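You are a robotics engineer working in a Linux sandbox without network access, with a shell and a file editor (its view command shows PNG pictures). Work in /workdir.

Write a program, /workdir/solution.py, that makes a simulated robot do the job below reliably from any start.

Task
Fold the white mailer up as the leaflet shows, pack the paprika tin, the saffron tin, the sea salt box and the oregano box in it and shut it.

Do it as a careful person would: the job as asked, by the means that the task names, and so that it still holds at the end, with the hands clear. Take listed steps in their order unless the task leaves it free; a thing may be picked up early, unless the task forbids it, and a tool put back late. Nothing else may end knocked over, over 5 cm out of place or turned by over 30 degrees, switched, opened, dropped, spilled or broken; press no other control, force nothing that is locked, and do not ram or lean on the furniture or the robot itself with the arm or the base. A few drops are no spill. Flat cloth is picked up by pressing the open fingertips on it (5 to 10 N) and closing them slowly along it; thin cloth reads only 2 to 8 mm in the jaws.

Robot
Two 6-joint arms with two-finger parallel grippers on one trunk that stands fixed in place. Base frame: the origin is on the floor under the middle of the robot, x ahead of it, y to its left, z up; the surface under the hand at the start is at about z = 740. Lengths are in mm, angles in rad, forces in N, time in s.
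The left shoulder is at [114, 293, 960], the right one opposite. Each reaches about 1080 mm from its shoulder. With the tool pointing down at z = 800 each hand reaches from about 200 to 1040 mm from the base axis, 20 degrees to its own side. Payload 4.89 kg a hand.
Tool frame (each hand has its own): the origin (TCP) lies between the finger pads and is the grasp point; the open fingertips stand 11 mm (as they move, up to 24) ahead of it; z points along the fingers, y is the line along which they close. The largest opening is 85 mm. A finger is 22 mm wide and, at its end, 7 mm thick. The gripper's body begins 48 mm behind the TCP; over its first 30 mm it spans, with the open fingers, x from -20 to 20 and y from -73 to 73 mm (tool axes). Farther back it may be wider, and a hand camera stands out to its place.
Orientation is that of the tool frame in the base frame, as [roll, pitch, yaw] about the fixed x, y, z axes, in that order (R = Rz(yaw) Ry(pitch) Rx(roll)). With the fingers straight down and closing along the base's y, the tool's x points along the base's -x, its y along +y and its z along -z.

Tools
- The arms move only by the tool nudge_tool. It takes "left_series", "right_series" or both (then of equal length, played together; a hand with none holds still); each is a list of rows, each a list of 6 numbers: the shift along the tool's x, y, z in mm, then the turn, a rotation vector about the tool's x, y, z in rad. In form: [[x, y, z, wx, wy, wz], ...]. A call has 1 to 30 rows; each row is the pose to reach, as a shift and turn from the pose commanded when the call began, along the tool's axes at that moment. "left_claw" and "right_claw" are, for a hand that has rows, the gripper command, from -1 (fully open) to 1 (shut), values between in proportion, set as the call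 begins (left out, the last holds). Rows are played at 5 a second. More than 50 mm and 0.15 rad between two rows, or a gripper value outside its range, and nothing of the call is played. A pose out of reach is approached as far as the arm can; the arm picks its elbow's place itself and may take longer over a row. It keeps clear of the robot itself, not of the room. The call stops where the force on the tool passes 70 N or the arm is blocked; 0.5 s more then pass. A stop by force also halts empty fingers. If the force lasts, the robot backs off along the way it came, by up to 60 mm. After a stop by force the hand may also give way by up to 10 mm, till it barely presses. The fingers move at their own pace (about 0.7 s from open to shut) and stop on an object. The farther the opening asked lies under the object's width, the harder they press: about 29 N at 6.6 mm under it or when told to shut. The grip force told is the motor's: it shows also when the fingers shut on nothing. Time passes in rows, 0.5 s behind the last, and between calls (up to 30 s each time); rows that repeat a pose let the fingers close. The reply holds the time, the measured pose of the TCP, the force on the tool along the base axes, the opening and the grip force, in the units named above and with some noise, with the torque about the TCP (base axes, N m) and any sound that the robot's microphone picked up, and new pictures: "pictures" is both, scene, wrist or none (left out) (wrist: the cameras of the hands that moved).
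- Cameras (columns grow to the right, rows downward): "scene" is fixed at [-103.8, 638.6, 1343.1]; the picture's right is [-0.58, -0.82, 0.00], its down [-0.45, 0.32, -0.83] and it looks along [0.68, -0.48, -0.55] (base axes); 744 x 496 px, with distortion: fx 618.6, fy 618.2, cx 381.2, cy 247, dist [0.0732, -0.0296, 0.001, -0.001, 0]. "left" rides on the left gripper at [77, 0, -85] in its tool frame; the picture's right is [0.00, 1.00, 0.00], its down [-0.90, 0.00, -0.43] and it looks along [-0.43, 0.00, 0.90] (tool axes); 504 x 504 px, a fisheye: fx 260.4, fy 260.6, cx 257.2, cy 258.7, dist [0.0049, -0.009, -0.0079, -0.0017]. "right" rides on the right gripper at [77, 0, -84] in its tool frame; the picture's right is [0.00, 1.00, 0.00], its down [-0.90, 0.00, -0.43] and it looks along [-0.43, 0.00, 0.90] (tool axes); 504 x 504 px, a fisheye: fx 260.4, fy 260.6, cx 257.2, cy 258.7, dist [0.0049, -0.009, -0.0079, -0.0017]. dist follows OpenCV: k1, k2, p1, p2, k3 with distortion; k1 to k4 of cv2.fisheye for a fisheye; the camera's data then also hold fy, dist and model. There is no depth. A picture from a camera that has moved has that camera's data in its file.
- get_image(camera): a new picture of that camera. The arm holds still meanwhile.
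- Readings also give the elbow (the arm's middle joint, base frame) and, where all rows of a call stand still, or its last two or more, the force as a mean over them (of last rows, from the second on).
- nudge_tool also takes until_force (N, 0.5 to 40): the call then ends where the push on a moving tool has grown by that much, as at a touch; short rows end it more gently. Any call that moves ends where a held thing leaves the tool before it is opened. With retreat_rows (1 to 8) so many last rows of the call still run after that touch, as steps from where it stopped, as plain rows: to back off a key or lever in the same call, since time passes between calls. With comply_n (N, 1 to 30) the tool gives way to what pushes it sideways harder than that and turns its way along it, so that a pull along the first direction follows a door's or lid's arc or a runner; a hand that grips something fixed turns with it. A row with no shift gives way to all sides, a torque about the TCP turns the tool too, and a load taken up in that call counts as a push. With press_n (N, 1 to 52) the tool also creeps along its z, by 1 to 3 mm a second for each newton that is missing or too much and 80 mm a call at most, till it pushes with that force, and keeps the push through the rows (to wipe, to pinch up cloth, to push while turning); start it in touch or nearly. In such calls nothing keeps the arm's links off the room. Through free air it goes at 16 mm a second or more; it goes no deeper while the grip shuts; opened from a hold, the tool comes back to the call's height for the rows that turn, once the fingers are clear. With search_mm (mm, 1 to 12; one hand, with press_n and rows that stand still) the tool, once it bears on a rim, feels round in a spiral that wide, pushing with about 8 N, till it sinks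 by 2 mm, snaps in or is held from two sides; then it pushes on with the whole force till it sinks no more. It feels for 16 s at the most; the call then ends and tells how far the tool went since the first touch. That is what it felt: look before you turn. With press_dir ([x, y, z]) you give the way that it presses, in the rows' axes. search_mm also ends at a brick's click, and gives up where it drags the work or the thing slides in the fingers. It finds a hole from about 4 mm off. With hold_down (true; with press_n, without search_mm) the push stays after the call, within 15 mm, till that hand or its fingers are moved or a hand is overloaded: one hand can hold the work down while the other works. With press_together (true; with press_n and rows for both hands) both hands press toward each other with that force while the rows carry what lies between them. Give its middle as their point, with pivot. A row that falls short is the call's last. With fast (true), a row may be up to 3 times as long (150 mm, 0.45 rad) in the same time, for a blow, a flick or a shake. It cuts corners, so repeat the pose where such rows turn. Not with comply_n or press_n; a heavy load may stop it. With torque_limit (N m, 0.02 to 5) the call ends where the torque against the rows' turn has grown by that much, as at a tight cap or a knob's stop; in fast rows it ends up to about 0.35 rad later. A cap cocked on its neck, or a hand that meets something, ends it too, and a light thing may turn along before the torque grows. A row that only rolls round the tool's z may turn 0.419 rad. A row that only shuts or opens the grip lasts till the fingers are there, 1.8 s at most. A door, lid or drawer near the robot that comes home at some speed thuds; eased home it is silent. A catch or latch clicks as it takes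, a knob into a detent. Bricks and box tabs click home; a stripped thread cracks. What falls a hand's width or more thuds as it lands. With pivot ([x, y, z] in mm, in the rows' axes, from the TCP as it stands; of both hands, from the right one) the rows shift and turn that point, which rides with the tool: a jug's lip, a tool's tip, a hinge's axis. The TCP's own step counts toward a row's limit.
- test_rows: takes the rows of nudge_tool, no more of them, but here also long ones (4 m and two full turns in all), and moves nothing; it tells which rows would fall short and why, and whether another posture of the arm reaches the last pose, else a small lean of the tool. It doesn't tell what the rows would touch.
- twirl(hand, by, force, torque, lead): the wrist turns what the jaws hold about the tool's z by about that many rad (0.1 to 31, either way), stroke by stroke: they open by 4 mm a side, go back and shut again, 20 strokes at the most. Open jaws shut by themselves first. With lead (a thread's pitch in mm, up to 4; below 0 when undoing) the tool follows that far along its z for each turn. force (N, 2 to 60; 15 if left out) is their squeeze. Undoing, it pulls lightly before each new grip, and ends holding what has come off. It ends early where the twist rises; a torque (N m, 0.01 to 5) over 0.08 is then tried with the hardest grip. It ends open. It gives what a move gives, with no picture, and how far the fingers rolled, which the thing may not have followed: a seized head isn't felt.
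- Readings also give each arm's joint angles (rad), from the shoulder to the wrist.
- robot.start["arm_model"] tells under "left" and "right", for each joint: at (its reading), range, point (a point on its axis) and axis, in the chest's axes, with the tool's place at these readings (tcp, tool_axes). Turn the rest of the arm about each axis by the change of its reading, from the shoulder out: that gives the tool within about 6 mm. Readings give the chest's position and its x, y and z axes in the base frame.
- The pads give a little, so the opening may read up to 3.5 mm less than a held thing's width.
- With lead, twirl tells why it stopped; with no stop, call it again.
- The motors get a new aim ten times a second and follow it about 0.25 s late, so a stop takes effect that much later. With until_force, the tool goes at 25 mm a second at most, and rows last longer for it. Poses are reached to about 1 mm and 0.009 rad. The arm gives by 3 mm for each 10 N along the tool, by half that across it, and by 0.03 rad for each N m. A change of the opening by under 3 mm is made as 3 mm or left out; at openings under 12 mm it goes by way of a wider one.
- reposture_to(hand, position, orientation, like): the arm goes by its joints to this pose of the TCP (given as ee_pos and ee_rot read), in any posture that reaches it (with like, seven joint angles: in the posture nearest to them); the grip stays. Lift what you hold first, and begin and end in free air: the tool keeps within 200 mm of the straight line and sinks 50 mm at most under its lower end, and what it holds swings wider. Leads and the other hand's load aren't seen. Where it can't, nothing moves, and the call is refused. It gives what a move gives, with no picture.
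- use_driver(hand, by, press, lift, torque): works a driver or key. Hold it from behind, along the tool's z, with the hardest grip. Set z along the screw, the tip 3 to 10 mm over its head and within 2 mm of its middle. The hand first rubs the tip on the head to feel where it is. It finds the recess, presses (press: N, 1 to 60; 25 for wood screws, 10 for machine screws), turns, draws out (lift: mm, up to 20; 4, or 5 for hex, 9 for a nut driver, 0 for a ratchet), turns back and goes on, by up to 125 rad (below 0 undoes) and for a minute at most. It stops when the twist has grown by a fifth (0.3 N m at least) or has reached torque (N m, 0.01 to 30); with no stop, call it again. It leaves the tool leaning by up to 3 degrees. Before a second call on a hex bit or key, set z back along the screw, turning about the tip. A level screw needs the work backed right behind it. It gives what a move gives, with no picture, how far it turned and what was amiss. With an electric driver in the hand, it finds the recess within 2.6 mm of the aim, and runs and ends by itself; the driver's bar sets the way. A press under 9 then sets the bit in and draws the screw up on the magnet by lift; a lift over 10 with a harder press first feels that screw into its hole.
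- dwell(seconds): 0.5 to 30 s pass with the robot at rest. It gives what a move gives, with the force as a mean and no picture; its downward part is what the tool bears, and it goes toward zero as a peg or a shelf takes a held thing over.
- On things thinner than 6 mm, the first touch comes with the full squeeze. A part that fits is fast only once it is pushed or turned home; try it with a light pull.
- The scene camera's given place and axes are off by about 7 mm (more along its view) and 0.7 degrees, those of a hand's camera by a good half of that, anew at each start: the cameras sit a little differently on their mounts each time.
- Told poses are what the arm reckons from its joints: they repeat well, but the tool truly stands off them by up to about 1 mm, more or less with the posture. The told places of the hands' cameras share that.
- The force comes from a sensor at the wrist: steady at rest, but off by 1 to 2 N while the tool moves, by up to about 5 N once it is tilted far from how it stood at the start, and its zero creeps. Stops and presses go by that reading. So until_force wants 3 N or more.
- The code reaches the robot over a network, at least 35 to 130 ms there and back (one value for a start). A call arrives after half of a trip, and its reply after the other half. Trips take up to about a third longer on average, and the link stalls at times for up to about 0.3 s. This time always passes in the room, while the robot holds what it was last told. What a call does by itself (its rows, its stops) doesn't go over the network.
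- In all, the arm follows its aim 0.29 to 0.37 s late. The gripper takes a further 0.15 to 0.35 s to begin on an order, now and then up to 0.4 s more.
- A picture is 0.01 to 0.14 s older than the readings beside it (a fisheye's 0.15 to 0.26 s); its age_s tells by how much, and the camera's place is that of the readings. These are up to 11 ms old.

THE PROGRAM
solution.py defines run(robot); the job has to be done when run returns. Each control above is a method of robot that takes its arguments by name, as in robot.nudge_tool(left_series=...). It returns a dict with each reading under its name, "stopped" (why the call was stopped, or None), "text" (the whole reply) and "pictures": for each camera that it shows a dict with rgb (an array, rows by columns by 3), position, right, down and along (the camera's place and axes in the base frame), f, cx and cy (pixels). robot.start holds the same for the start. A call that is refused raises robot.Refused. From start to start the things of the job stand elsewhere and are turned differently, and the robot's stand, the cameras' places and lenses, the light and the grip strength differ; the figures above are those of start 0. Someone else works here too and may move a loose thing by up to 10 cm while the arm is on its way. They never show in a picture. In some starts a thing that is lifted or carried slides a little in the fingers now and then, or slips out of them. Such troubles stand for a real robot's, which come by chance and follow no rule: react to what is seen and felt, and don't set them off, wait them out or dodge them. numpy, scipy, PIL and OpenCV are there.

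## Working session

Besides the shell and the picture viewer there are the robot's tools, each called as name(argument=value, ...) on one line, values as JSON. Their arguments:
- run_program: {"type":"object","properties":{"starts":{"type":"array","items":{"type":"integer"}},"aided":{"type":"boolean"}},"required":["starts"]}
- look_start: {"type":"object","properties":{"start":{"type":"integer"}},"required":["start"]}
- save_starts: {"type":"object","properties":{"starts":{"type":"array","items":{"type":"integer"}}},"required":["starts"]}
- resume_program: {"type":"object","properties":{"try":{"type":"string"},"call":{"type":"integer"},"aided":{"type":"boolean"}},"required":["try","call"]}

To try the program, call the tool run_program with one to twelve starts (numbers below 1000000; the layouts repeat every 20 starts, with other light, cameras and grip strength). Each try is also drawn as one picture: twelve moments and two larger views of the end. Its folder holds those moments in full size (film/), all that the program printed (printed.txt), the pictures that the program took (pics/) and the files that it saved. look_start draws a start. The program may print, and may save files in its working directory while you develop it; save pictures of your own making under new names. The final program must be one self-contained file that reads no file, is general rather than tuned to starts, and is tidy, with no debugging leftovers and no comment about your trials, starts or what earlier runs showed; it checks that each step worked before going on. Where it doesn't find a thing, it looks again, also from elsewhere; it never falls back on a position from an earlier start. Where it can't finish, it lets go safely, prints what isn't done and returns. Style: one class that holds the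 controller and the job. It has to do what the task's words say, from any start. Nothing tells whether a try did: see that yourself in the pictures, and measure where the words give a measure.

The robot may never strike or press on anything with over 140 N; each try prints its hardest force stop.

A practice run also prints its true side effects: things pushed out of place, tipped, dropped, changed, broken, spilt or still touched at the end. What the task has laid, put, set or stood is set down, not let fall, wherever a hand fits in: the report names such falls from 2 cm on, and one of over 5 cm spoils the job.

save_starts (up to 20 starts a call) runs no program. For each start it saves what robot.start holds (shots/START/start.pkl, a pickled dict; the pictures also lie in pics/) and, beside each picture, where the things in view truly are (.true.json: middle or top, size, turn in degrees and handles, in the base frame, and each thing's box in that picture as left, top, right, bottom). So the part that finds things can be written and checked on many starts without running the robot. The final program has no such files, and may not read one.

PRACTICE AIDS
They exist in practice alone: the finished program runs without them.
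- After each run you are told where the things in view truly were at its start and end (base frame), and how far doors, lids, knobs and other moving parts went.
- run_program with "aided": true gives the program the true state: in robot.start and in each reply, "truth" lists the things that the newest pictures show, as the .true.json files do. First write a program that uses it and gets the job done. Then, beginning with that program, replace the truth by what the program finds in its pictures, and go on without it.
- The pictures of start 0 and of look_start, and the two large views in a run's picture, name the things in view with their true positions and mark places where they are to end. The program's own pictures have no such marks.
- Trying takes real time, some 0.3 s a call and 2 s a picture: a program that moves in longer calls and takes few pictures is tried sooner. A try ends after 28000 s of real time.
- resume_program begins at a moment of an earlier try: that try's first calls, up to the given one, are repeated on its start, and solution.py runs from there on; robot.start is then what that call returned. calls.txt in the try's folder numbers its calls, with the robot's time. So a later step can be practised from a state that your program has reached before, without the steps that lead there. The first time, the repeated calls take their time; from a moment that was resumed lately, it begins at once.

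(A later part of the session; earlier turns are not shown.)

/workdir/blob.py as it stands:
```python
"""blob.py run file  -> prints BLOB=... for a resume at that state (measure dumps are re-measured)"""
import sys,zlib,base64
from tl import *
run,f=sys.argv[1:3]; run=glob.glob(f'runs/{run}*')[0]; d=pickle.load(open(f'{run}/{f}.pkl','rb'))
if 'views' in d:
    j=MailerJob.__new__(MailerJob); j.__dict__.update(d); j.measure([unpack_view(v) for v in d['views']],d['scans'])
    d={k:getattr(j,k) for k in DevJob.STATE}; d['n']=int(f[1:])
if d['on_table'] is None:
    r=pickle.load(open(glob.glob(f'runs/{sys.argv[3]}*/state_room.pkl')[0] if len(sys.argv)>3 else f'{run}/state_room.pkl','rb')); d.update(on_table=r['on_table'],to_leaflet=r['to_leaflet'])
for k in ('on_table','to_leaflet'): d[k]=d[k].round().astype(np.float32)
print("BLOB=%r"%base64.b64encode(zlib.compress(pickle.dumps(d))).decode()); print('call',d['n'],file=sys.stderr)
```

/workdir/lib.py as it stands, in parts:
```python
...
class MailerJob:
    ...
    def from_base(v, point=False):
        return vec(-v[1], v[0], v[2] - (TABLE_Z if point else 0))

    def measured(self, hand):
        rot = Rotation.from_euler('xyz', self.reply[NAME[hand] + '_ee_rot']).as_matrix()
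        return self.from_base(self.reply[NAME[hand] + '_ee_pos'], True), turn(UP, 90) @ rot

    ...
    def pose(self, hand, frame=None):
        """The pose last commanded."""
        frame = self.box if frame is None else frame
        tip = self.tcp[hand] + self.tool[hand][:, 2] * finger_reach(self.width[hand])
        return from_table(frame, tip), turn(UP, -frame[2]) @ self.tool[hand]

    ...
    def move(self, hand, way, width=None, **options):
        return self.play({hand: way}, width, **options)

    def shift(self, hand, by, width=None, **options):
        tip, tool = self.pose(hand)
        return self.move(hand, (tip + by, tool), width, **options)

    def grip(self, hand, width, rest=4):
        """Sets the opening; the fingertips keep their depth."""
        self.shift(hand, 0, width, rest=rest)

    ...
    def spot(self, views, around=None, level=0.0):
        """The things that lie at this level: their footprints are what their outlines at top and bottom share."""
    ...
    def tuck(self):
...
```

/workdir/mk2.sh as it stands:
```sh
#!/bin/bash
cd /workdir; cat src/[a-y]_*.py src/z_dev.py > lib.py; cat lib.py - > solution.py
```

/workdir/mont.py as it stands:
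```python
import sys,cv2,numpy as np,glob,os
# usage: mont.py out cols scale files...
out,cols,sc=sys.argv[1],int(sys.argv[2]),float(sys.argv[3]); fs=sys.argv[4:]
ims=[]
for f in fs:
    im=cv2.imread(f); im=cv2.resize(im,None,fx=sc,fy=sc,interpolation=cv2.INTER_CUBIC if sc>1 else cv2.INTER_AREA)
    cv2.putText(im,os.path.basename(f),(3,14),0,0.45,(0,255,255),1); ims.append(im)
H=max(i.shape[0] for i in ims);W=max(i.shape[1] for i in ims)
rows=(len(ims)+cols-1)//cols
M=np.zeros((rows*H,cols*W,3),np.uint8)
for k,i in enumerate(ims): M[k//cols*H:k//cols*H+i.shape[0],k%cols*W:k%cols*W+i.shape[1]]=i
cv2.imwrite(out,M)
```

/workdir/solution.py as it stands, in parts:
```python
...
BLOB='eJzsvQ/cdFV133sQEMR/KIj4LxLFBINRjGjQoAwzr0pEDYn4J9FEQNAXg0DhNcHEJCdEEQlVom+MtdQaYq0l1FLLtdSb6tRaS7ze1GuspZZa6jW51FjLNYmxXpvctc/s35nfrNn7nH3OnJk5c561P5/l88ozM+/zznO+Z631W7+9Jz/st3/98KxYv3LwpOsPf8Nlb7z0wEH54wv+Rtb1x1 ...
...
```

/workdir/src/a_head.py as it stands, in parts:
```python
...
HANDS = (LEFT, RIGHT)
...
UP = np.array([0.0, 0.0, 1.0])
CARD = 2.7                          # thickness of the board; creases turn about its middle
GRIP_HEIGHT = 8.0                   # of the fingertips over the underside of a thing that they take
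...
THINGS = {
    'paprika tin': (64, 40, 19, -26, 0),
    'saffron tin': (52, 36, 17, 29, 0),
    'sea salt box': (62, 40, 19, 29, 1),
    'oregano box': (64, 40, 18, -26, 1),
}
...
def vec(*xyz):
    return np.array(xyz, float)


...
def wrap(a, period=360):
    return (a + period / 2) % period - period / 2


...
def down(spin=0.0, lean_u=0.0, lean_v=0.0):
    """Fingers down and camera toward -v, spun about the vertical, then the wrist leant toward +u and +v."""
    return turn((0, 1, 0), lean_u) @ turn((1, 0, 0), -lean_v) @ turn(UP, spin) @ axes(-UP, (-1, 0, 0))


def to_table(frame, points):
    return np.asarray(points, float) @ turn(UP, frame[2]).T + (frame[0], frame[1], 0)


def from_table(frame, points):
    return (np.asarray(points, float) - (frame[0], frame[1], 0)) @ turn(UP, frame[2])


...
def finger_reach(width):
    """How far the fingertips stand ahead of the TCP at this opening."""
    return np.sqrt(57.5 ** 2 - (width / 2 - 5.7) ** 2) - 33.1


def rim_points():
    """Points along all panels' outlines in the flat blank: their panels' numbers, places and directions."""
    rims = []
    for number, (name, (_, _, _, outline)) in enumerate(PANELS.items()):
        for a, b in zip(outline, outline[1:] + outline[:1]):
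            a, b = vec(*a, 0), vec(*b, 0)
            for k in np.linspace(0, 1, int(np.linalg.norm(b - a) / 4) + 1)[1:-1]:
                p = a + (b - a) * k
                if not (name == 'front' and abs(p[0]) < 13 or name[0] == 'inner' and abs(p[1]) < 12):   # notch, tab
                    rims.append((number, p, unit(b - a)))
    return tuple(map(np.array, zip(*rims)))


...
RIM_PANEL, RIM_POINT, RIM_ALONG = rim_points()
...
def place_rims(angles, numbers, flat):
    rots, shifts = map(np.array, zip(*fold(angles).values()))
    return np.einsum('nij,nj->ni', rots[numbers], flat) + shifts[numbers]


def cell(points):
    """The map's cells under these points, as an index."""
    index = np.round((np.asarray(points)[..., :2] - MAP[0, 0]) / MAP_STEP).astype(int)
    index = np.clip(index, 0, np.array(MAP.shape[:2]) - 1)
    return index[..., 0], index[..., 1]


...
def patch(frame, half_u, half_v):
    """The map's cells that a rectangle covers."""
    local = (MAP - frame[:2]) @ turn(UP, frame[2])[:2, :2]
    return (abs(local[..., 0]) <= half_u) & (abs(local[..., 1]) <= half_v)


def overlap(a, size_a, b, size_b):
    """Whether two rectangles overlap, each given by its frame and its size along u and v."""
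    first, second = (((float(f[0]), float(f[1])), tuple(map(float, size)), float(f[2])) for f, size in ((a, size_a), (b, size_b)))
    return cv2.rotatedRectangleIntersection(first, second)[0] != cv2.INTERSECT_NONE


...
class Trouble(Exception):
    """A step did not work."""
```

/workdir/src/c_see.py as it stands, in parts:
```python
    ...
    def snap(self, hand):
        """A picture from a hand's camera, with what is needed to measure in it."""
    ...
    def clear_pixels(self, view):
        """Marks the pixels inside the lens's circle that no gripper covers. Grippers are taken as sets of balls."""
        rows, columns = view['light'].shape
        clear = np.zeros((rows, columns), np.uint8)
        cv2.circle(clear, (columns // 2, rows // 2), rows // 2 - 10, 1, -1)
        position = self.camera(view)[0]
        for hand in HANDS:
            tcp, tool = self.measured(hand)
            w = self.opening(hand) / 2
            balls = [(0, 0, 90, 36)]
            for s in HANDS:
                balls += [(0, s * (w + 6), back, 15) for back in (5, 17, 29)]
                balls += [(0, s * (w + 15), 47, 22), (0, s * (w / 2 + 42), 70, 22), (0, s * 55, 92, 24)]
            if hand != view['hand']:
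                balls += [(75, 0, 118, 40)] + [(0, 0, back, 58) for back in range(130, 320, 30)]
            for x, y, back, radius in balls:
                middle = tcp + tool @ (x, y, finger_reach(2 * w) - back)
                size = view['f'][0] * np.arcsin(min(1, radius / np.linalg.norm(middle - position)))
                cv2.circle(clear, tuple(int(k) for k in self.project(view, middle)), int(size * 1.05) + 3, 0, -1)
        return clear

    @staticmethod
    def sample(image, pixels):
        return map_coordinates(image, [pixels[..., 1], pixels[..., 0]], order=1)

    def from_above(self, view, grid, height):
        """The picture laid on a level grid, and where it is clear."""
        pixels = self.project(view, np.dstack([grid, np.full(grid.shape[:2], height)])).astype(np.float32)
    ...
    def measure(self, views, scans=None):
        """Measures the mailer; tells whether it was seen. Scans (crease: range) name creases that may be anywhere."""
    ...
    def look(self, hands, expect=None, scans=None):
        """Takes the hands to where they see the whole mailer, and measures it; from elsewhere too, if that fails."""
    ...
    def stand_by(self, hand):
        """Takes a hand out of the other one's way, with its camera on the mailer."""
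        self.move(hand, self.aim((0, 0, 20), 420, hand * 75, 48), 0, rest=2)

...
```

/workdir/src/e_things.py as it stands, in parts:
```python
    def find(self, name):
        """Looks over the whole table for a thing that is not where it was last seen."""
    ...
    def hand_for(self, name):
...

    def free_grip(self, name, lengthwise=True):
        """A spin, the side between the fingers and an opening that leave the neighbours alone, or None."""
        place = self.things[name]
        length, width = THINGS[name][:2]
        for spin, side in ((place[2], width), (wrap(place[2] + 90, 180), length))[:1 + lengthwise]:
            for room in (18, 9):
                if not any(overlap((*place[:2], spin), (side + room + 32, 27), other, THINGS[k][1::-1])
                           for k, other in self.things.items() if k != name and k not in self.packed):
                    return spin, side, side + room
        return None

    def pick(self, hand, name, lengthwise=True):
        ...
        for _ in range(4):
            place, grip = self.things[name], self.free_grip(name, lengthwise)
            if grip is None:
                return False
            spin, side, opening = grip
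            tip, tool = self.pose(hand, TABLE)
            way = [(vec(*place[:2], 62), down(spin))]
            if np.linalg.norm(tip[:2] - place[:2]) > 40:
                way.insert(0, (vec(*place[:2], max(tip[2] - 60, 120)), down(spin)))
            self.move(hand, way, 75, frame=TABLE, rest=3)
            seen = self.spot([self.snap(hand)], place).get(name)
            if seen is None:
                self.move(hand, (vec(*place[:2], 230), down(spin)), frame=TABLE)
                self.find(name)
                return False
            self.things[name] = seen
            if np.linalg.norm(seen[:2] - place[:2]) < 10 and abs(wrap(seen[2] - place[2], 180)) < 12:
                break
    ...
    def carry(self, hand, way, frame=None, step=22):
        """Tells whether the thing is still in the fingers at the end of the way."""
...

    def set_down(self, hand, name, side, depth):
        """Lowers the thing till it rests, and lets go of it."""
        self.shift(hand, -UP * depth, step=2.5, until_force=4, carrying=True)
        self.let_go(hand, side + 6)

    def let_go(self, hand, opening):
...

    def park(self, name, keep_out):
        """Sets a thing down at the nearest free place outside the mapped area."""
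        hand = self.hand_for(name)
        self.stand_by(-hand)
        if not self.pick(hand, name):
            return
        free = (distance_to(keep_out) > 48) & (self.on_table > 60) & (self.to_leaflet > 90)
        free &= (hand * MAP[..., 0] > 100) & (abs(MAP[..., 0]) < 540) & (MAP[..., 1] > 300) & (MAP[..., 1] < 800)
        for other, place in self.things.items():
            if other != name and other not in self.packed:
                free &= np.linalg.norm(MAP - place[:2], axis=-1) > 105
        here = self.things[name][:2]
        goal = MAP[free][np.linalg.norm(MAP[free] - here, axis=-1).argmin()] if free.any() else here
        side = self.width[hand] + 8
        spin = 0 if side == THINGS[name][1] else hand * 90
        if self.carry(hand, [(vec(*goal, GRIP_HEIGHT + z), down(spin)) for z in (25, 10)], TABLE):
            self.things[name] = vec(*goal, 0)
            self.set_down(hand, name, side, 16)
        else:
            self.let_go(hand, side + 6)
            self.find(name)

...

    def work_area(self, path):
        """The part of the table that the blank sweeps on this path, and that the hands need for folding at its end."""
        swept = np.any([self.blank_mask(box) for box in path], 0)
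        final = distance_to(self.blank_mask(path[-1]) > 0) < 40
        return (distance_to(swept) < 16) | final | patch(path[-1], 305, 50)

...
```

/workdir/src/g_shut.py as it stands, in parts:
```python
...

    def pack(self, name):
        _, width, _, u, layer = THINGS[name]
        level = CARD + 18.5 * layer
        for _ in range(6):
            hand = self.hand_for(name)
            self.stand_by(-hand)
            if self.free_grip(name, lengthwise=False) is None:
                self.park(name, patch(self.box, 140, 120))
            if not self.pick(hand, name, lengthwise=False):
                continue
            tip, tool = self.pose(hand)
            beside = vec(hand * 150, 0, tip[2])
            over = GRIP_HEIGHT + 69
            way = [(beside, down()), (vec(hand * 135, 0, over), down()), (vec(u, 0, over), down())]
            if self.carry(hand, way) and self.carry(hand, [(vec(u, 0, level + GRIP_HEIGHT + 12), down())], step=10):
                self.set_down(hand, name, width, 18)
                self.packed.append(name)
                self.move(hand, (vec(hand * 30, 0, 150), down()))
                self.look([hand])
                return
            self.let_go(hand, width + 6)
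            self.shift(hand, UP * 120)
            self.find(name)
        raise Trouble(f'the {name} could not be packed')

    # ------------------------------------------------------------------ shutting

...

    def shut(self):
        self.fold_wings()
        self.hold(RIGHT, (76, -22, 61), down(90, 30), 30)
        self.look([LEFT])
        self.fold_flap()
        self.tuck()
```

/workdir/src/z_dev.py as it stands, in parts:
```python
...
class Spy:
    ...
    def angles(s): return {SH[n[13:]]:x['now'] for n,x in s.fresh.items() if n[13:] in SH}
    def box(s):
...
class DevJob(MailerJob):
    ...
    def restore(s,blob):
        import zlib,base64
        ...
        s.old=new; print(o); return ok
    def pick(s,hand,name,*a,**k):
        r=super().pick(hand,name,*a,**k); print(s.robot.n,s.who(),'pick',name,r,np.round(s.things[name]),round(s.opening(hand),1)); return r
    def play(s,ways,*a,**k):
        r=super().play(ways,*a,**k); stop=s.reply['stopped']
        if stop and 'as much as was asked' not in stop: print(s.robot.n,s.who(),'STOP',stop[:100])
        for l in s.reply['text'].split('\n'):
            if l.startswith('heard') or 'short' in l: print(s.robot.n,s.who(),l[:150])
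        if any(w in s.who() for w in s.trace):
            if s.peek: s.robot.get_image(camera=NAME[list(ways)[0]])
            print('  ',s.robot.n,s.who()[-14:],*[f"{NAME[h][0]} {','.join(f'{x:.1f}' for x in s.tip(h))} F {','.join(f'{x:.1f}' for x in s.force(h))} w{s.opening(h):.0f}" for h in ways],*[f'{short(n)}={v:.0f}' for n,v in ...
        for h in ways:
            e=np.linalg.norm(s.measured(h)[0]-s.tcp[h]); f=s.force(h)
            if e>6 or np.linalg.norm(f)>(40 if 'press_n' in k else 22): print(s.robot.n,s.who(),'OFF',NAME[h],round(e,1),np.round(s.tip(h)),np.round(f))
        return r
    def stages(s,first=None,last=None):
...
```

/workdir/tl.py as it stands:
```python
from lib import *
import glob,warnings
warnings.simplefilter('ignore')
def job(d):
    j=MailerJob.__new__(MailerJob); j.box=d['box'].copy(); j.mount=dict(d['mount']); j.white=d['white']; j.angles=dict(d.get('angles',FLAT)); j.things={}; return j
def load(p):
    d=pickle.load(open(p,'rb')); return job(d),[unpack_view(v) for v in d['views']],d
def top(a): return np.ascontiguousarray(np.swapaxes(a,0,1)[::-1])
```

```bash
cd /workdir; python3 - <<'EOF'
def sub(p,a,b,n=1):
    s=open(p).read(); assert a in s,(p,a); open(p,'w').write(s.replace(a,b) if n==0 else s.replace(a,b,n))
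def between(p,a,b,new):
    s=open(p).read(); i=s.index(a); k=s.index(b,i); open(p,'w').write(s[:i]+new+s[k:])
A='src/a_head.py'; C='src/c_see.py'; E='src/e_things.py'; F='src/f_fold.py'; G='src/g_shut.py'
sub(A,"def rim_points():",'''def hand_balls(tip, tool, width):
    """Balls that enclose a hand at this pose: their middles and radii. The first 13 are the gripper's."""
    w, balls = width / 2, [(0, 0, -90, 36)]
    for s in HANDS:
        balls += [(0, s * (w + 6), z, 15) for z in (-5, -17, -29)]
        balls += [(0, s * (w + 15), -47, 22), (0, s * (w / 2 + 42), -70, 22), (0, s * 55, -92, 24)]
    balls = np.array(balls + [(75, 0, -118, 40)] + [(0, 0, z, 58) for z in range(-130, -320, -30)])
    return tip + balls[:, :3] @ tool.T, balls[:, 3]


def rim_points():''')
between(C,"            tcp, tool = self.measured(hand)\n            w =","                size = view","""            tcp, tool = self.measured(hand)
            balls = list(zip(*hand_balls(tcp + tool[:, 2] * finger_reach(self.opening(hand)), tool, self.opening(hand))))
            for middle, radius in balls[:13] if hand == view['hand'] else balls:
""")
sub(C," Grippers are taken as sets of balls.","")
between(E,"    def free_grip","    def pick",'''    def hand_fits(self, tip, tool, width):
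        """Whether a hand at this pose in the table frame is clear of the leaflet and of the mailer's raised panels."""
        middles, radii = hand_balls(tip, tool, width)
        rims = to_table(self.box, place_rims(self.angles, RIM_PANEL, RIM_POINT))
        gaps = np.linalg.norm(rims[rims[:, 2] > 10, None] - middles, axis=-1) - radii
        return (gaps > 0).all() and (self.to_leaflet[cell(middles)] + 0.4 * middles[:, 2] > radii).all()

    def free_grip(self, name, lengthwise=True):
        """A spin, the side between the fingers and an opening that leave all else alone, or None."""
        place = self.things[name]
        length, width = THINGS[name][:2]
        others = [(other, THINGS[k][1::-1]) for k, other in self.things.items() if k != name and k not in self.packed]
        grips = [(wrap(place[2] + a), length if a % 180 else width) for a in range(0, 360, 90 if lengthwise else 180)]
        for spin, side in sorted(grips, key=lambda grip: abs(grip[0]) + 100 * (grip[1] == length)):
            for opening in (side + 18, side + 9):
                if (all(self.hand_fits(vec(*place[:2], z), down(spin), opening) for z in (GRIP_HEIGHT, 62, 120))
                        and not any(overlap((*place[:2], spin), (opening + 32, 27), *other) for other in others)):
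                    return spin, side, opening
        return None

''')
sub(E,"""                way.insert(0, (vec(*place[:2], max(tip[2] - 60, 120)), down(spin)))
""","""                way[:0] = [(vec(*tip[:2], max(tip[2], 190)), tool), (vec(*place[:2], 190), down(spin))]
""")
sub(E,"| final | patch(path[-1], 305, 50)","| final | patch(path[-1], 305, 50) | self.around_tray(path[-1])")
sub(E,"    def work_area(self",'''    @staticmethod
    def around_tray(box):
        """The part of the table where the open mailer would be in a hand's way."""
        return patch(np.r_[to_table(box, (0, 70, 0))[:2], box[2]], 215, 150)

    def work_area(self''')
between(G,"    def pack(self","    # ------------------------------------------------------------------ shutting",'''    def put_in(self, hand, name):
        """Carries a thing low around the open lid, lifts it over the side wall and sets it down in its place."""
        _, width, _, u, layer = THINGS[name]
        level, over = CARD + 18.5 * layer, GRIP_HEIGHT + 69
        tip, tool = self.pose(hand)
        aside = hand * max(hand * tip[0], 225)
        way = [(vec(aside, *tip[1:]), tool)] if tip[1] > 0 else []
        if not self.carry(hand, way + [(vec(hand * 225, 0, tip[2]), down())]):
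            return False
        if not self.measure([self.snap(-hand)]):
            self.look([-hand])
        if not self.carry(hand, [(vec(*p), down()) for p in ((hand * 165, 0, tip[2]), (hand * 135, 0, over), (u, 0, over))]):
            return False
        if not self.carry(hand, [(vec(u, 0, level + GRIP_HEIGHT + 12), down())], step=10):
            return False
        self.set_down(hand, width, 18)
        return True

    def lies_packed(self, hand, name):
        """Looks into the mailer; tells whether the thing lies in its place."""
        u, layer = THINGS[name][3:]
        self.move(hand, (vec(u, 0, 115), down()), 60, rest=3)
        seen = self.spot([self.snap(hand)], self.box, CARD + 18.5 * layer).get(name)
        if seen is not None:
            self.things[name] = seen
            du, dv, _ = from_table(self.box, (*seen[:2], 0)) - (u, 0, 0)
            return abs(du) < 9 and abs(dv) < 10 and abs(wrap(seen[2] - self.box[2], 180)) < 15
        return False

    def pack(self, name):
        for _ in range(8):
            hand = self.hand_for(name)
            self.stand_by(-hand)
            if self.free_grip(name, lengthwise=False) is None:
                self.park(name, self.around_tray(self.box))
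            elif self.pick(hand, name, lengthwise=False):
                if not self.put_in(hand, name):
                    self.let_go(hand, THINGS[name][1] + 6)
                    self.shift(hand, UP * 120)
                if self.lies_packed(hand, name):
                    self.packed.append(name)
                    return
                self.find(name)
        raise Trouble(f'the {name} could not be packed')

''')
sub(E,"def set_down(self, hand, name, side, depth)","def set_down(self, hand, side, depth)")
sub(E,"self.set_down(hand, name, side, 16)","self.set_down(hand, side, 16)")
sub(G,"    def shut(self):\n","    def shut(self):\n        self.look(HANDS)\n")
sub('src/z_dev.py',"    def play(s,",'''    def lies_packed(s,hand,name):
        r=super().lies_packed(hand,name); t=s.robot.fresh.get(name); print(s.robot.n,'packed',name,r,np.round(from_table(s.box,(*s.things[name][:2],0))[:2]),round(s.things[name][2]-s.box[2]),t and (np.round(from_table(s.box,s.from_base(t['centre'],True))),round(t['yaw']))); return r
    def play(s,''')
EOF
(cat v/blob; cat <<'EOF'
def run(robot):
    j=DevJob(robot).restore(BLOB)
    j.loose={'lid'}
    for s in HANDS: j.angles.update({('outer', s): 89.5, ('top', s): 94.5, ('inner', s): 84.6, ('front ear', s): 89.4, ('back ear', s): 89.4,'front': 89.4, 'back': 89.4})
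    j.look(HANDS)
    j.stages('pack')
EOF
) | ./mk2.sh
```

```text
(no output)
```

resume_program(try="047_start0", call=252, aided=true)

```text
start 0: the program ran to its end; ended at 840 s after 138 calls; force stops 0; side effects: none; picture: runs/049_start0/film.png
truly, at the start (base frame, mm): white mailer middle [468.0, 108.0, 741.0], turned -96.0 degrees; paprika tin middle [585.0, 433.0, 749.0], turned -142.0 degrees; white mailer inside top [472.0, 107.0, 743.0], turned -96.0 degrees; saffron tin middle [560.0, -94.0, 748.0], turned -84.0 degrees; sea salt box middle [543.0, -170.0, 749.0], turned 179.0 degrees; oregano box middle [397.0, 443.0, 749.0], turned 154.0 degrees; white mailer left inner wall middle [488.0, 281.0, 741.0], turned to -0.0 degrees (shut 90.0, open 0.0); white mailer left wall top middle [484.0, 252.0, 741.0], turned to -0.0 degrees (shut 90.0, open 0.0); white mailer right back ear middle [532.0, -7.0, 741.0], turned to 0.0 degrees (shut 90.0, open 0.0); white mailer right lid wing middle [612.0, -5.0, 741.0], turned to 0.0 degrees (shut 90.0, open 0.0); white mailer left outer wall middle [481.0, 222.0, 741.0], turned to -0.0 degrees (shut 90.0, open 0.0); white mailer left front ear middle [404.0, 223.0, 741.0], turned to -0.0 degrees (shut 90.0, open 0.0); white mailer right outer wall middle [455.0, -6.0, 741.0], turned to -0.0 degrees (shut 90.0, open 0.0); white mailer right wall top middle [452.0, -36.0, 741.0], turned to -0.0 degrees (shut 90.0, open 0.0); white mailer right inner wall middle [449.0, -65.0, 741.0], turned to -0.0 degrees (shut 90.0, open 0.0); white mailer back wall middle [546.0, 99.0, 741.0], turned to -0.0 degrees (shut 90.0, open 0.0)
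truly, at the end (base frame, mm): white mailer middle [473.0, 9.0, 741.0], turned -89.0 degrees; paprika tin middle [473.0, 37.0, 752.0], turned -179.0 degrees; white mailer inside top [477.0, 9.0, 743.0], turned -89.0 degrees; sea salt box middle [474.0, -21.0, 769.0], turned -180.0 degrees; oregano box middle [472.0, 37.0, 771.0], turned -179.0 degrees; white mailer tuck flap middle [423.0, 8.0, 855.0], turned to 45.5 degrees (shut 90.0, open 0.0); white mailer right lid wing middle [474.0, -67.0, 812.0], turned to 92.7 degrees (shut 90.0, open 0.0); white mailer left lid wing middle [471.0, 84.0, 812.0], turned to 93.8 degrees (shut 90.0, open 0.0); white mailer lid middle [485.0, 9.0, 826.0], turned to 49.5 degrees (shut 90.0, open 0.0); white mailer right wall top middle [475.0, -77.0, 794.0], turned to 94.8 degrees (shut 90.0, open 0.0); white mailer left wall top middle [471.0, 94.0, 794.0], turned to 94.5 degrees (shut 90.0, open 0.0); white mailer right inner wall middle [475.0, -73.0, 768.0], turned to 84.4 degrees (shut 90.0, open 0.0); white mailer right outer wall middle [475.0, -80.0, 768.0], turned to 89.5 degrees (shut 90.0, open 0.0); white mailer left outer wall middle [471.0, 97.0, 768.0], turned to 89.5 degrees (shut 90.0, open 0.0); white mailer front wall middle [422.0, 8.0, 768.0], turned to 90.1 degrees (shut 90.0, open 0.0); white mailer back wall middle [524.0, 10.0, 768.0], turned to 91.4 degrees (shut 90.0, open 0.0)
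truly, parts that move: white mailer left inner wall turns from 90 (shut) to 0 (open) degrees: -0 at the start, -0 to 84.7 on the way, 84.7 at the end; white mailer left wall top turns from 90 (shut) to 0 (open) degrees: -0 at the start, -0 to 94.6 on the way, 94.5 at the end; white mailer right back ear turns from 90 (shut) to 0 (open) degrees: 0 at the start, 0 to 89.4 on the way, 89.4 at the end; white mailer right lid wing turns from 90 (shut) to 0 (open) degrees: 0 at the start, 0 to 169.9 on the way, 92.7 at the end; white mailer left outer wall turns from 90 (shut) to 0 (open) degrees: -0 at the start, -0 to 89.5 on the way, 89.5 at the end; white mailer left front ear turns from 90 (shut) to 0 (open) degrees: -0 at the start, -0 to 89.4 on the way, 89.4 at the end; white mailer right outer wall turns from 90 (shut) to 0 (open) degrees: -0 at the start, -0 to 90.2 on the way, 89.5 at the end; white mailer right wall top turns from 90 (shut) to 0 (open) degrees: -0 at the start, -0 to 94.9 on the way, 94.8 at the end
255  q=0.65 box=-10,467,-0 lid=-29
262 pack pick paprika tin True [-434.  586.   38.] 40.0
263 pack/put_in/carry STOP stopped in row 8 (left hand): the held thing left the tool; the commanded pose is now the measured o
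268 packed paprika tin False [-424.  118.] 38 (array([-349.,   74.,    9.]), -153)
278 pack pick paprika tin True [-359.  543.   27.] 40.0
280 pack/put_in q=0.69 box=-11,468,-0 ERR[-2.   2.6 -0.1]
287 packed paprika tin True [-25.   1.] 0 (array([-26.,  -0.,  12.]), 180)
296 pack pick saffron tin True [260. 658. -16.] 36.0
298 pack/put_in q=0.65 box=-9,467,-0 ERR[ 0.2  1.4 -0.3]
305 packed saffron tin True [28.  3.] 0 (array([29.,  2., 11.]), 0)
312 pack pick sea salt box True [208. 592.   0.] 40.0
314 pack/put_in q=0.66 box=-9,468,-0 ERR[ 0.6  1.7 -0.2]
321 packed sea salt box True [29.  1.] 0 (array([30., -0., 29.]), 179)
328 pack pick oregano box True [-443.  398.  -27.] 39.2
330 pack/put_in q=0.65 box=-11,469,-0 ERR[-2.1  2.9 -0.2]
337 packed oregano box True [-26.   1.] 0 (array([-26.,  -1.,  31.]), 180)
== pack call 337 t=719 real=241
340 shut q=0.62 box=-10,467,-0
357 shut/fold_wings q=0.63 box=-9,470,1 ERR[-0.6  1.5 -0.1] Lw=94 Rw=92
363 shut q=0.60 box=-9,470,1 ERR[-0.6  1.3 -0.1] Rw=87(93)
373 shut/fold_flap q=0.60 box=-9,471,1 T=51(55) Rw=88(93)
376 shut/tuck/release/shift OFF right 11.5 [ 76. -23.  89.] [ 1. -1. -1.]
380 shut/tuck q=0.72 box=-10,470,1 ERR[-1.4 -0.   0.3] lid=33 T=84 Rw=88(93)
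390 shut/tuck q=0.72 box=-9,473,1 lid=52 T=45 Rw=94
== shut call 390 t=840 real=529
```

```bash
cd /workdir; tail -22 runs/049_start0/calls.txt | cut -c1-220; ls runs/049_start0/film; sed -n 244,268p dev.py; tail -32 runs/039_start13/solution.py | cut -c1-260; cut -c1-200 runs/039_start13/printed.txt | tail -24
```

```text
369 794.2 s nudge_tool
370 796.1 s nudge_tool
371 798.7 s nudge_tool
372 798.8 s get_image
373 798.9 s get_image
374 805.4 s nudge_tool
375 809.6 s nudge_tool
376 811.7 s nudge_tool
377 813.6 s nudge_tool
378 816.6 s nudge_tool
379 816.7 s get_image
380 816.8 s get_image
381 820.5 s nudge_tool
382 822.0 s nudge_tool
383 826.4 s nudge_tool
384 829.7 s nudge_tool
385 832.6 s nudge_tool
386 835.5 s nudge_tool
387 837.3 s nudge_tool
388 840.2 s nudge_tool
389 840.3 s get_image
390 840.3 s get_image
00_560s.png
01_593s.png
02_593s.png
03_627s.png
04_661s.png
05_697s.png
06_697s.png
07_737s.png
08_778s.png
09_820s.png
10_820s.png
11_840s.png
        s.move(left=[pin(T) for T in np.linspace(0,top,12)[1:]],hold=4,pictures='both',tag='turn')
        s.move(left=[pin(T) for T in np.linspace(top,58,6)[1:]],quiet=True)
        s.move(left=pin(58),wl=22,hold=4,quiet=True)
        s.move(left=pin(58,55),v=12,pictures='both',tag='free')
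    def tuckat(s,l,gap=0,T0=57):
        T=np.interp(l,[-27,0,20,40,52,58,66,76],[T0,T0+3,T0+10,80,100,114,114,110]); R=ori(0,0,np.interp(l,[-27,20,58],[10,-5,-50]))
        P,Q=on('tuck',[0,204.2+32,0],np.eye(3),B=89.3,lid=l,tuck=T); m=-Q[:,2]
        return (P+m*(gap+11*abs(m@R[:,0])-np.interp(l,[40,58],[0,1.5])),R)
    def corner(s,l,T,tv,w,d2=30,gap=0):
        R=ori(-90,0,tv); P,Q=on('tuck',[0,204.2+d2,0],np.eye(3),B=90,lid=l,tuck=T); m=-Q[:,2]
        f=np.array([0,-np.cos(rad(tv)),np.sin(rad(tv))]); a=-R[:,2]
        return (P-f*w/2+m*(gap-min(0,7*f@m,(14*f+8*a)@m)),R)
    def cornertv(s,l,T,w,d2=30):
        a=np.array([np.sin(rad(l)),-np.cos(rad(l))]); b=np.array([-np.sin(rad(l+T)),np.cos(rad(l+T))])
        d2=d2+1.35*np.tan(rad(T/2)); k=a@b*d2; d1=k+np.sqrt(k*k-d2*d2+w*w); y=a*d1-b*d2
        return -np.degrees(np.arctan2(y[1],y[0]))
    def lidpt(s,l,tv,w,r):
        R=ori(-90,0,tv); P,Q=on('lid',[0,104.6+r,0],np.eye(3),B=90,lid=l); m=-Q[:,2]
        f=np.array([0,-np.cos(rad(tv)),np.sin(rad(tv))]); a=-R[:,2]
        return (P+f*w/2-m*min(0,-7*f@m,(-14*f+8*a)@m),R)
    def lidat(s,l,gap=0,r=42):
        R=ori(90,0,np.interp(l,[35,90],[30,10])); P,Q=on('lid',[0,104.6+r,0],np.eye(3),B=90.5,lid=l-1); m=-Q[:,2]
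        return (P+m*(gap+7*abs(m@R[:,1])-1.5),R)
HINGE={'F':(None,(0,-51.5),(0,-1)),'B':(None,(0,51.5),(0,1)),'lid':('B',(0,104.6),(0,1)),'tuck':('lid',(0,204.2),(0,1))}
for _s,_n in ((1,'R'),(-1,'L')):
        return (P+m*(gap+7*abs(m@R[:,1])-1.5),R)
HINGE={'F':(None,(0,-51.5),(0,-1)),'B':(None,(0,51.5),(0,1)),'lid':('B',(0,104.6),(0,1)),'tuck':('lid',(0,204.2),(0,1))}
for _s,_n in ((1,'R'),(-1,'L')):
    for _k,_p,_u in (('o',None,88.3),('t',_n+'o',141.2),('i',_n+'t',148),('Fe','F',85),('Be','B',85),('w','lid',77)): HINGE[_n+_k]=(_p,(_s*_u,0),(_s,0))
def panel(n,A):
    if n is None: return np.eye(3),np.zeros(3)
    par,p,d=HINGE[n]; R0,t0=panel(par,A); p=np.r_[p,1.35]
    R=Rot.from_rotvec(np.cross(np.r_[d,0],[0,0,1])*rad(A.get(n,0))).as_matrix()
    return R0@R,t0+R0@(p-R@p)
def on(n,p,R,**A):
    Q,t=panel(n,A); return Q@np.array(p,float)+t,Q@R
def run(robot):
    s=Dev(robot); s.exact(); s.w[L]=22; s.w[R_]=0
    def A(l,gap=0): return s.corner(l,np.interp(l,[-30,0,14,34],[55,62,69,85]),np.interp(l,[-30,0,34],[30,22,2]),44,28,gap)
    p,R=A(-30,15)
    s.move(left=[(p+[0,-10,55],R),(p,R)],wl=44,quiet=True)
    s.move(left=[A(l) for l in np.linspace(-30,14,9)],v=12,pictures='wrist',tag='l14')
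    s.release(R_,40); s.look('left'); s.exact()
    s.move(left=[A(l) for l in np.linspace(14,34,5)],v=8,pictures='both',tag='l34')
    R=ori(90,15,35)
    s.move(right=[([120,30,130],ori(90,25,10)),([60,100,110],R),([0,80,50],R),([0,61,40],R)],pictures='both',tag='stop')
    s.exact()
    def C(l,w=36):
        T=np.interp(l,[34,45,55,62,70],[85,98,110,112,108]); return s.corner(l,T,s.cornertv(l,T,w,27),w,27)
    s.move(left=C(34),wl=36,hold=3,pictures='wrist',tag='w36')
    for a,b in ((34,48),(48,58),(58,64),(64,69)): s.move(left=[C(l) for l in np.linspace(a,b,4)],v=5,pictures='wrist',tag=f'l{b}')
    s.move(left=[s.lidpt(71,-20,36,64),s.lidpt(73,-5,36,64)],v=4,pictures='both',tag='lid')
    s.move(left=[s.lidpt(l,0,36,64) for l in (76,80)],v=3,pictures='wrist',tag='l80')
    s.move(left=[s.lidpt(l,5,36,64) for l in (85,90)],v=3,pictures='both',tag='l90')
    s.press(L,15,hold=15,pictures='both',tag='press')
    s.release(L,60); s.look('left','scene')
    robot.dwell(seconds=20); s.look('scene')
   box [568.   17.7] -80.7 10
l14     L 0.1,21.8,151.4 F -1.1,0.6,0.9 w44 (r -0,-3,29) | Li=85 Lt=95 Rt=95 Ro=90 F=90 B=91 lid=11 tuck=71 Lw=92 Rw=90 box=568,18,-81,0
look left Li=85 Lt=95 Rt=95 Ro=90 F=90 B=91 lid=11 tuck=71 Lw=92 Rw=90 [568.0, 18.0, 741.0] -81.0 0
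   box [568.2  17.7] -80.6 9
l34     L -0.4,-6.3,124.9 F -0.1,-0.2,2.7 w44 | Li=85 Lt=95 Rt=95 Ro=90 F=90 B=91 lid=32 tuck=81 Lw=92 Rw=96 box=572,23,-75,0
stop    R -0.9,61.1,40.7 F -0.4,-0.1,0.4 w0 | Li=85 Lt=95 Ri=84 Rt=95 Ro=90 B=91 lid=29 tuck=86 RBe=89 Lw=92 Rw=89 box=570,23,-74,0
   box [569.9  23. ] -74.1 10
w36     L -0.0,-10.0,124.5 F 0.3,-0.4,2.3 w38 | Li=85 Lt=95 Ri=84 Rt=95 Ro=90 B=91 lid=30 tuck=87 RBe=89 Lw=92 Rw=89 box=569,25,-75,0
l48     L -0.7,-19.7,102.6 F -0.9,-3.0,3.9 w37 | Lt=95 Ri=84 Rt=95 Ro=90 F=90 B=91 lid=44 tuck=99 RBe=89 Lw=92 Rw=89 box=569,26,-75,0
l58     L -0.5,-22.4,87.8 F 1.2,-4.0,4.4 w38 | Lt=95 Ri=84 Rt=95 Ro=90 F=90 B=91 lid=54 tuck=107 RBe=89 Lw=92 Rw=89 box=570,26,-75,0
l64     L -0.5,-25.9,79.3 F 0.5,-2.9,3.0 w38 | Lt=95 Ri=84 Rt=95 Ro=90 F=90 B=91 lid=60 tuck=107 RBe=89 Lw=92 Rw=89 box=570,25,-75,0
l69     L -0.8,-28.7,72.3 F 0.4,-2.1,2.1 w38 | Lt=95 Ri=84 Rt=95 Ro=90 F=90 B=91 lid=66 tuck=106 RBe=89 Lw=92 Rw=89 box=570,26,-75,0
lid     L 0.2,-27.2,75.6 F -0.1,-1.1,0.8 w36 STOP:stopped in row 6 (left hand): the held thing left the tool; the commanded pose is now the  | Li=85 Lt=95 Ri=84 Rt=95 Ro=90 F=89 B=91 lid=68 tuck=103 R
l80     L -0.1,-29.2,69.0 F -0.9,-2.3,4.6 w37 | Li=85 Lt=95 Ri=84 Rt=95 Ro=90 F=89 B=91 lid=76 tuck=100 RBe=89 Lw=92 Rw=89 box=570,25,-75,0
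l90     L -0.3,-30.5,58.8 F -0.1,-1.3,3.1 w36 | Li=85 Lt=95 Ri=84 Rt=95 Ro=90 F=89 B=91 lid=88 tuck=92 RBe=89 Lw=92 Rw=89 box=570,25,-75,0
press   L -0.0,-26.7,51.7 F -2.3,3.7,12.2 w38 | Li=85 Lt=94 Ri=85 Rt=95 F=89 B=92 lid=91 tuck=88 LFe=89 RBe=89 Lw=92 Rw=89 box=569,25,-75,0
look left Li=85 Lt=94 Ri=85 Rt=95 Ro=90 F=89 B=91 lid=91 tuck=88 RBe=89 Lw=92 Rw=89 [568.0, 24.0, 741.0] -75.0 0
look scene Li=85 Lt=94 Ri=85 Rt=95 Ro=90 F=89 B=91 lid=91 tuck=88 RBe=89 Lw=92 Rw=89 [568.0, 24.0, 741.0] -75.0 0
look scene Li=85 Lt=94 Ri=85 Rt=95 Ro=90 F=89 B=91 lid=91 tuck=88 RBe=89 Lw=92 Rw=89 [568.0, 24.0, 741.0] -75.0 0
```

```bash
cd /workdir; python3 blob.py 049 m373 041 > v/blob; python3 mont.py v/o.png 2 1 runs/049_start0/pics/$(ls runs/049_start0/pics | grep png | tail -4 | tr '\n' ' ' | sed 's# \([0-9]\)# runs/049_start0/pics/\1#g'); (cat v/blob; cat <<'EOF'
def run(robot):
    j=DevJob(robot).restore(BLOB); j.trace=('tuck',); j.peek=('lid','T','Lw','Rw','F')
    j.tuck()
EOF
) | ./mk2.sh
```

```text
call 373
```

resume_program(try="049_start0", call=373, aided=true)

```text
start 0: the program ran to its end; ended at 840 s after 30 calls; force stops 1, the hardest at 70 N; side effects: none; picture: runs/050_start0/film.png
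truly, at the start (base frame, mm): white mailer middle [468.0, 108.0, 741.0], turned -96.0 degrees; paprika tin middle [585.0, 433.0, 749.0], turned -142.0 degrees; white mailer inside top [472.0, 107.0, 743.0], turned -96.0 degrees; saffron tin middle [560.0, -94.0, 748.0], turned -84.0 degrees; sea salt box middle [543.0, -170.0, 749.0], turned 179.0 degrees; oregano box middle [397.0, 443.0, 749.0], turned 154.0 degrees; white mailer left inner wall middle [488.0, 281.0, 741.0], turned to -0.0 degrees (shut 90.0, open 0.0); white mailer left wall top middle [484.0, 252.0, 741.0], turned to -0.0 degrees (shut 90.0, open 0.0); white mailer right back ear middle [532.0, -7.0, 741.0], turned to 0.0 degrees (shut 90.0, open 0.0); white mailer right lid wing middle [612.0, -5.0, 741.0], turned to 0.0 degrees (shut 90.0, open 0.0); white mailer left outer wall middle [481.0, 222.0, 741.0], turned to -0.0 degrees (shut 90.0, open 0.0); white mailer left front ear middle [404.0, 223.0, 741.0], turned to -0.0 degrees (shut 90.0, open 0.0); white mailer right outer wall middle [455.0, -6.0, 741.0], turned to -0.0 degrees (shut 90.0, open 0.0); white mailer right wall top middle [452.0, -36.0, 741.0], turned to -0.0 degrees (shut 90.0, open 0.0); white mailer right inner wall middle [449.0, -65.0, 741.0], turned to -0.0 degrees (shut 90.0, open 0.0); white mailer back wall middle [546.0, 99.0, 741.0], turned to -0.0 degrees (shut 90.0, open 0.0)
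truly, at the end (base frame, mm): white mailer middle [435.0, 53.0, 741.0], turned -84.0 degrees; paprika tin middle [465.0, 244.0, 749.0], turned 180.0 degrees; white mailer inside top [439.0, 53.0, 743.0], turned -84.0 degrees; saffron tin middle [442.0, 20.0, 751.0], turned 4.0 degrees; sea salt box middle [441.0, 19.0, 769.0], turned -176.0 degrees; oregano box middle [397.0, 444.0, 749.0], turned 154.0 degrees; white mailer tuck flap middle [533.0, 63.0, 907.0], turned to -0.0 degrees (shut 90.0, open 0.0); white mailer right lid wing middle [502.0, -31.0, 847.0], turned to 46.1 degrees (shut 90.0, open 0.0); white mailer lid middle [505.0, 60.0, 840.0], turned to -23.6 degrees (shut 90.0, open 0.0); white mailer left lid wing middle [495.0, 156.0, 841.0], turned to 0.0 degrees (shut 90.0, open 0.0); white mailer right wall top middle [444.0, -32.0, 794.0], turned to 94.2 degrees (shut 90.0, open 0.0); white mailer left wall top middle [425.0, 137.0, 794.0], turned to 94.4 degrees (shut 90.0, open 0.0); white mailer right outer wall middle [444.0, -35.0, 768.0], turned to 89.5 degrees (shut 90.0, open 0.0); white mailer right inner wall middle [443.0, -28.0, 768.0], turned to 85.1 degrees (shut 90.0, open 0.0); white mailer right front ear middle [415.0, -35.0, 767.0], turned to 89.4 degrees (shut 90.0, open 0.0); white mailer left inner wall middle [426.0, 133.0, 768.0], turned to 84.8 degrees (shut 90.0, open 0.0)
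truly, parts that move: white mailer left inner wall turns from 90 (shut) to 0 (open) degrees: -0 at the start, -0 to 84.8 on the way, 84.8 at the end; white mailer left wall top turns from 90 (shut) to 0 (open) degrees: -0 at the start, -0 to 94.6 on the way, 94.4 at the end; white mailer right back ear turns from 90 (shut) to 0 (open) degrees: 0 at the start, 0 to 0 on the way, 0 at the end; white mailer right lid wing turns from 90 (shut) to 0 (open) degrees: 0 at the start, 0 to 92.2 on the way, 46.1 at the end; white mailer left outer wall turns from 90 (shut) to 0 (open) degrees: -0 at the start, -0 to 89.5 on the way, 89.5 at the end; white mailer left front ear turns from 90 (shut) to 0 (open) degrees: -0 at the start, -0 to 89.4 on the way, 89.4 at the end; white mailer right outer wall turns from 90 (shut) to 0 (open) degrees: -0 at the start, -0 to 89.5 on the way, 89.5 at the end; white mailer right wall top turns from 90 (shut) to 0 (open) degrees: -0 at the start, -0 to 94.4 on the way, 94.2 at the end
   375 tuck l 87.9,-31.8,171.0 F -2.4,-0.9,1.2 w44 Rw=46 F=89 lid=-30 T=-0 Lw=0
375 tuck OFF left 183.7 [ 88. -32. 171.] [-2. -1.  1.]
   377 tuck l 41.9,-127.6,157.4 F -0.8,-0.2,0.5 w44 Rw=46 F=89 lid=-30
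377 tuck OFF left 154.8 [  42. -128.  157.] [-1. -0.  0.]
   379 /release/shift r 86.3,-20.8,45.8 F 1.1,-1.1,-0.7 w0 Rw=46 F=89 lid=-30 T=-0
379 tuck/release/shift OFF right 57.4 [ 86. -21.  46.] [ 1. -1. -1.]
   381 tuck r 144.0,-26.0,217.1 F 0.7,-1.1,-0.9 w0 F=89 Rw=46 lid=-30 T=-0
   383 tuck l 31.5,-154.1,129.7 F 0.4,-0.0,0.1 w44 F=89 Rw=46 lid=-30
383 tuck OFF left 149.3 [  32. -154.  130.] [ 0. -0.  0.]
385 tuck q=0.04 box=-9,471,1 ERR[35.3 20.8 -3.2] lid=31(-30) T=83 Lw=94 Rw=88(46)
   387 tuck r -0.0,60.4,40.2 F 0.1,0.8,-1.4 w0 Rw=46 lid=-22 T=-0 F=90 Lw=0
   389 tuck l 30.1,-156.3,130.0 F 0.0,-0.0,-0.2 w36 Rw=46 lid=-22 T=-0 F=90 Lw=0
389 tuck OFF left 148.2 [  30. -156.  130.] [ 0. -0. -0.]
   391 tuck l 27.4,-174.5,78.2 F 3.1,0.0,-1.4 w36 Rw=46 lid=-22 T=-0 F=90 Lw=0
391 tuck OFF left 146.1 [  27. -175.   78.] [ 3.  0. -1.]
   393 tuck l 28.1,-176.7,63.8 F -0.5,0.0,0.1 w36 Rw=46 lid=-22 T=-0 F=90 Lw=0
393 tuck OFF left 148.3 [  28. -177.   64.] [-0.  0.  0.]
   395 tuck/press l 31.4,-177.6,38.1 F 0.0,-0.1,0.4 w36 Rw=46 lid=-23 F=90 T=-0 Lw=0
   397 /release/shift l 31.0,-177.9,118.3 F -0.6,-0.9,0.1 w36 Rw=46 lid=-23 T=-0 F=90 Lw=0
   399 tuck r 60.2,98.8,130.6 F -0.2,-0.4,-1.9 w0 Rw=46 T=-0 lid=-24 F=90
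   401 tuck l -63.5,-29.4,198.8 F 2.8,-1.3,-2.1 w0 r 63.8,-30.1,198.5 F 0.9,-1.0,0.1 w0 T=-0 Rw=46 lid=-24 Lw=0
403 tuck q=0.65 box=-52,436,6 ERR[0.3 1.4 0.1] lid=92(-24) T=89(-0) Lw=94(0) Rw=88(46)
```

View /workdir/v/o.png

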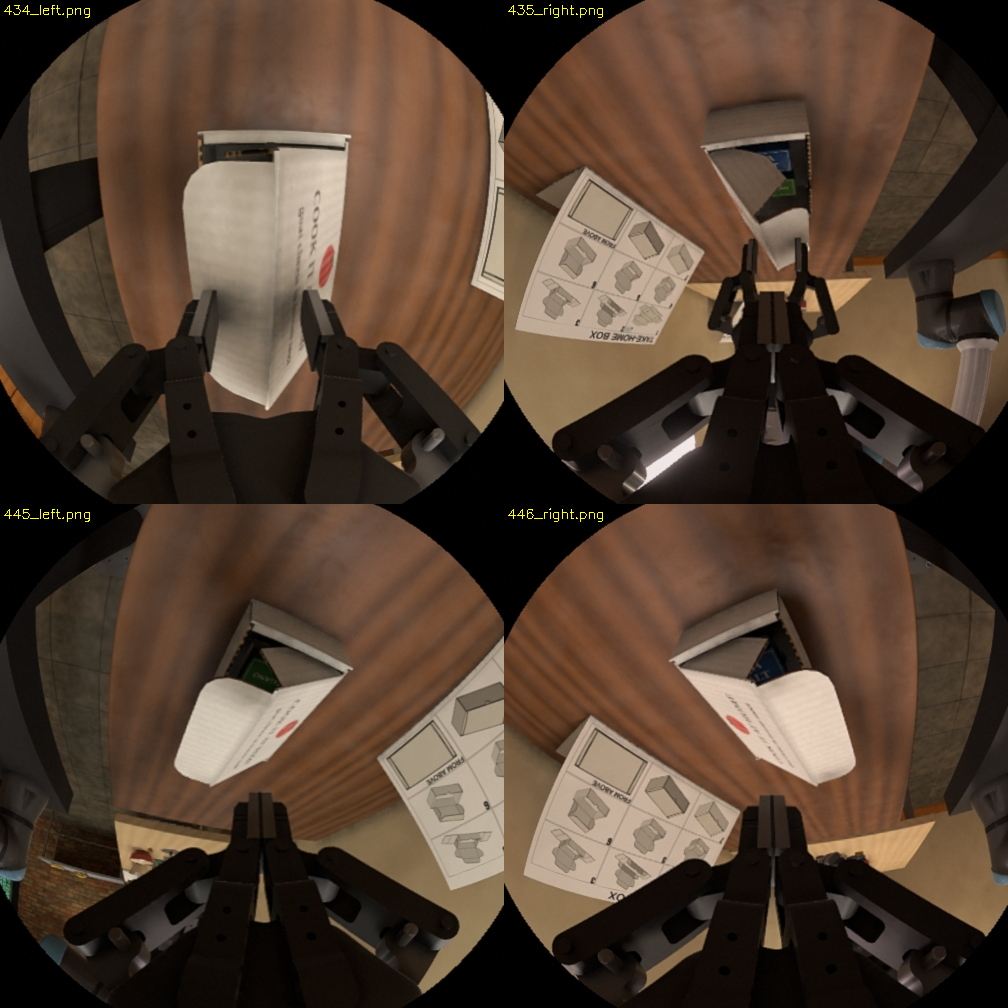

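```bash
cd /workdir; python3 blob.py 047 state_lock 041 > v/blob
(cat v/blob; cat <<'EOF'
def run(robot):
    j=DevJob(robot).restore(BLOB); j.trace=('tuck',); j.peek=('lid','T','Lw','Rw','F')
    j.loose={'lid'}
    for s in HANDS: j.angles.update({('outer', s): 89.5, ('top', s): 94.5, ('inner', s): 84.6, ('front ear', s): 89.4, ('back ear', s): 89.4,'front': 89.4, 'back': 89.4})
    j.stages('shut')
EOF
) | ./mk2.sh
```

```text
call 252
```

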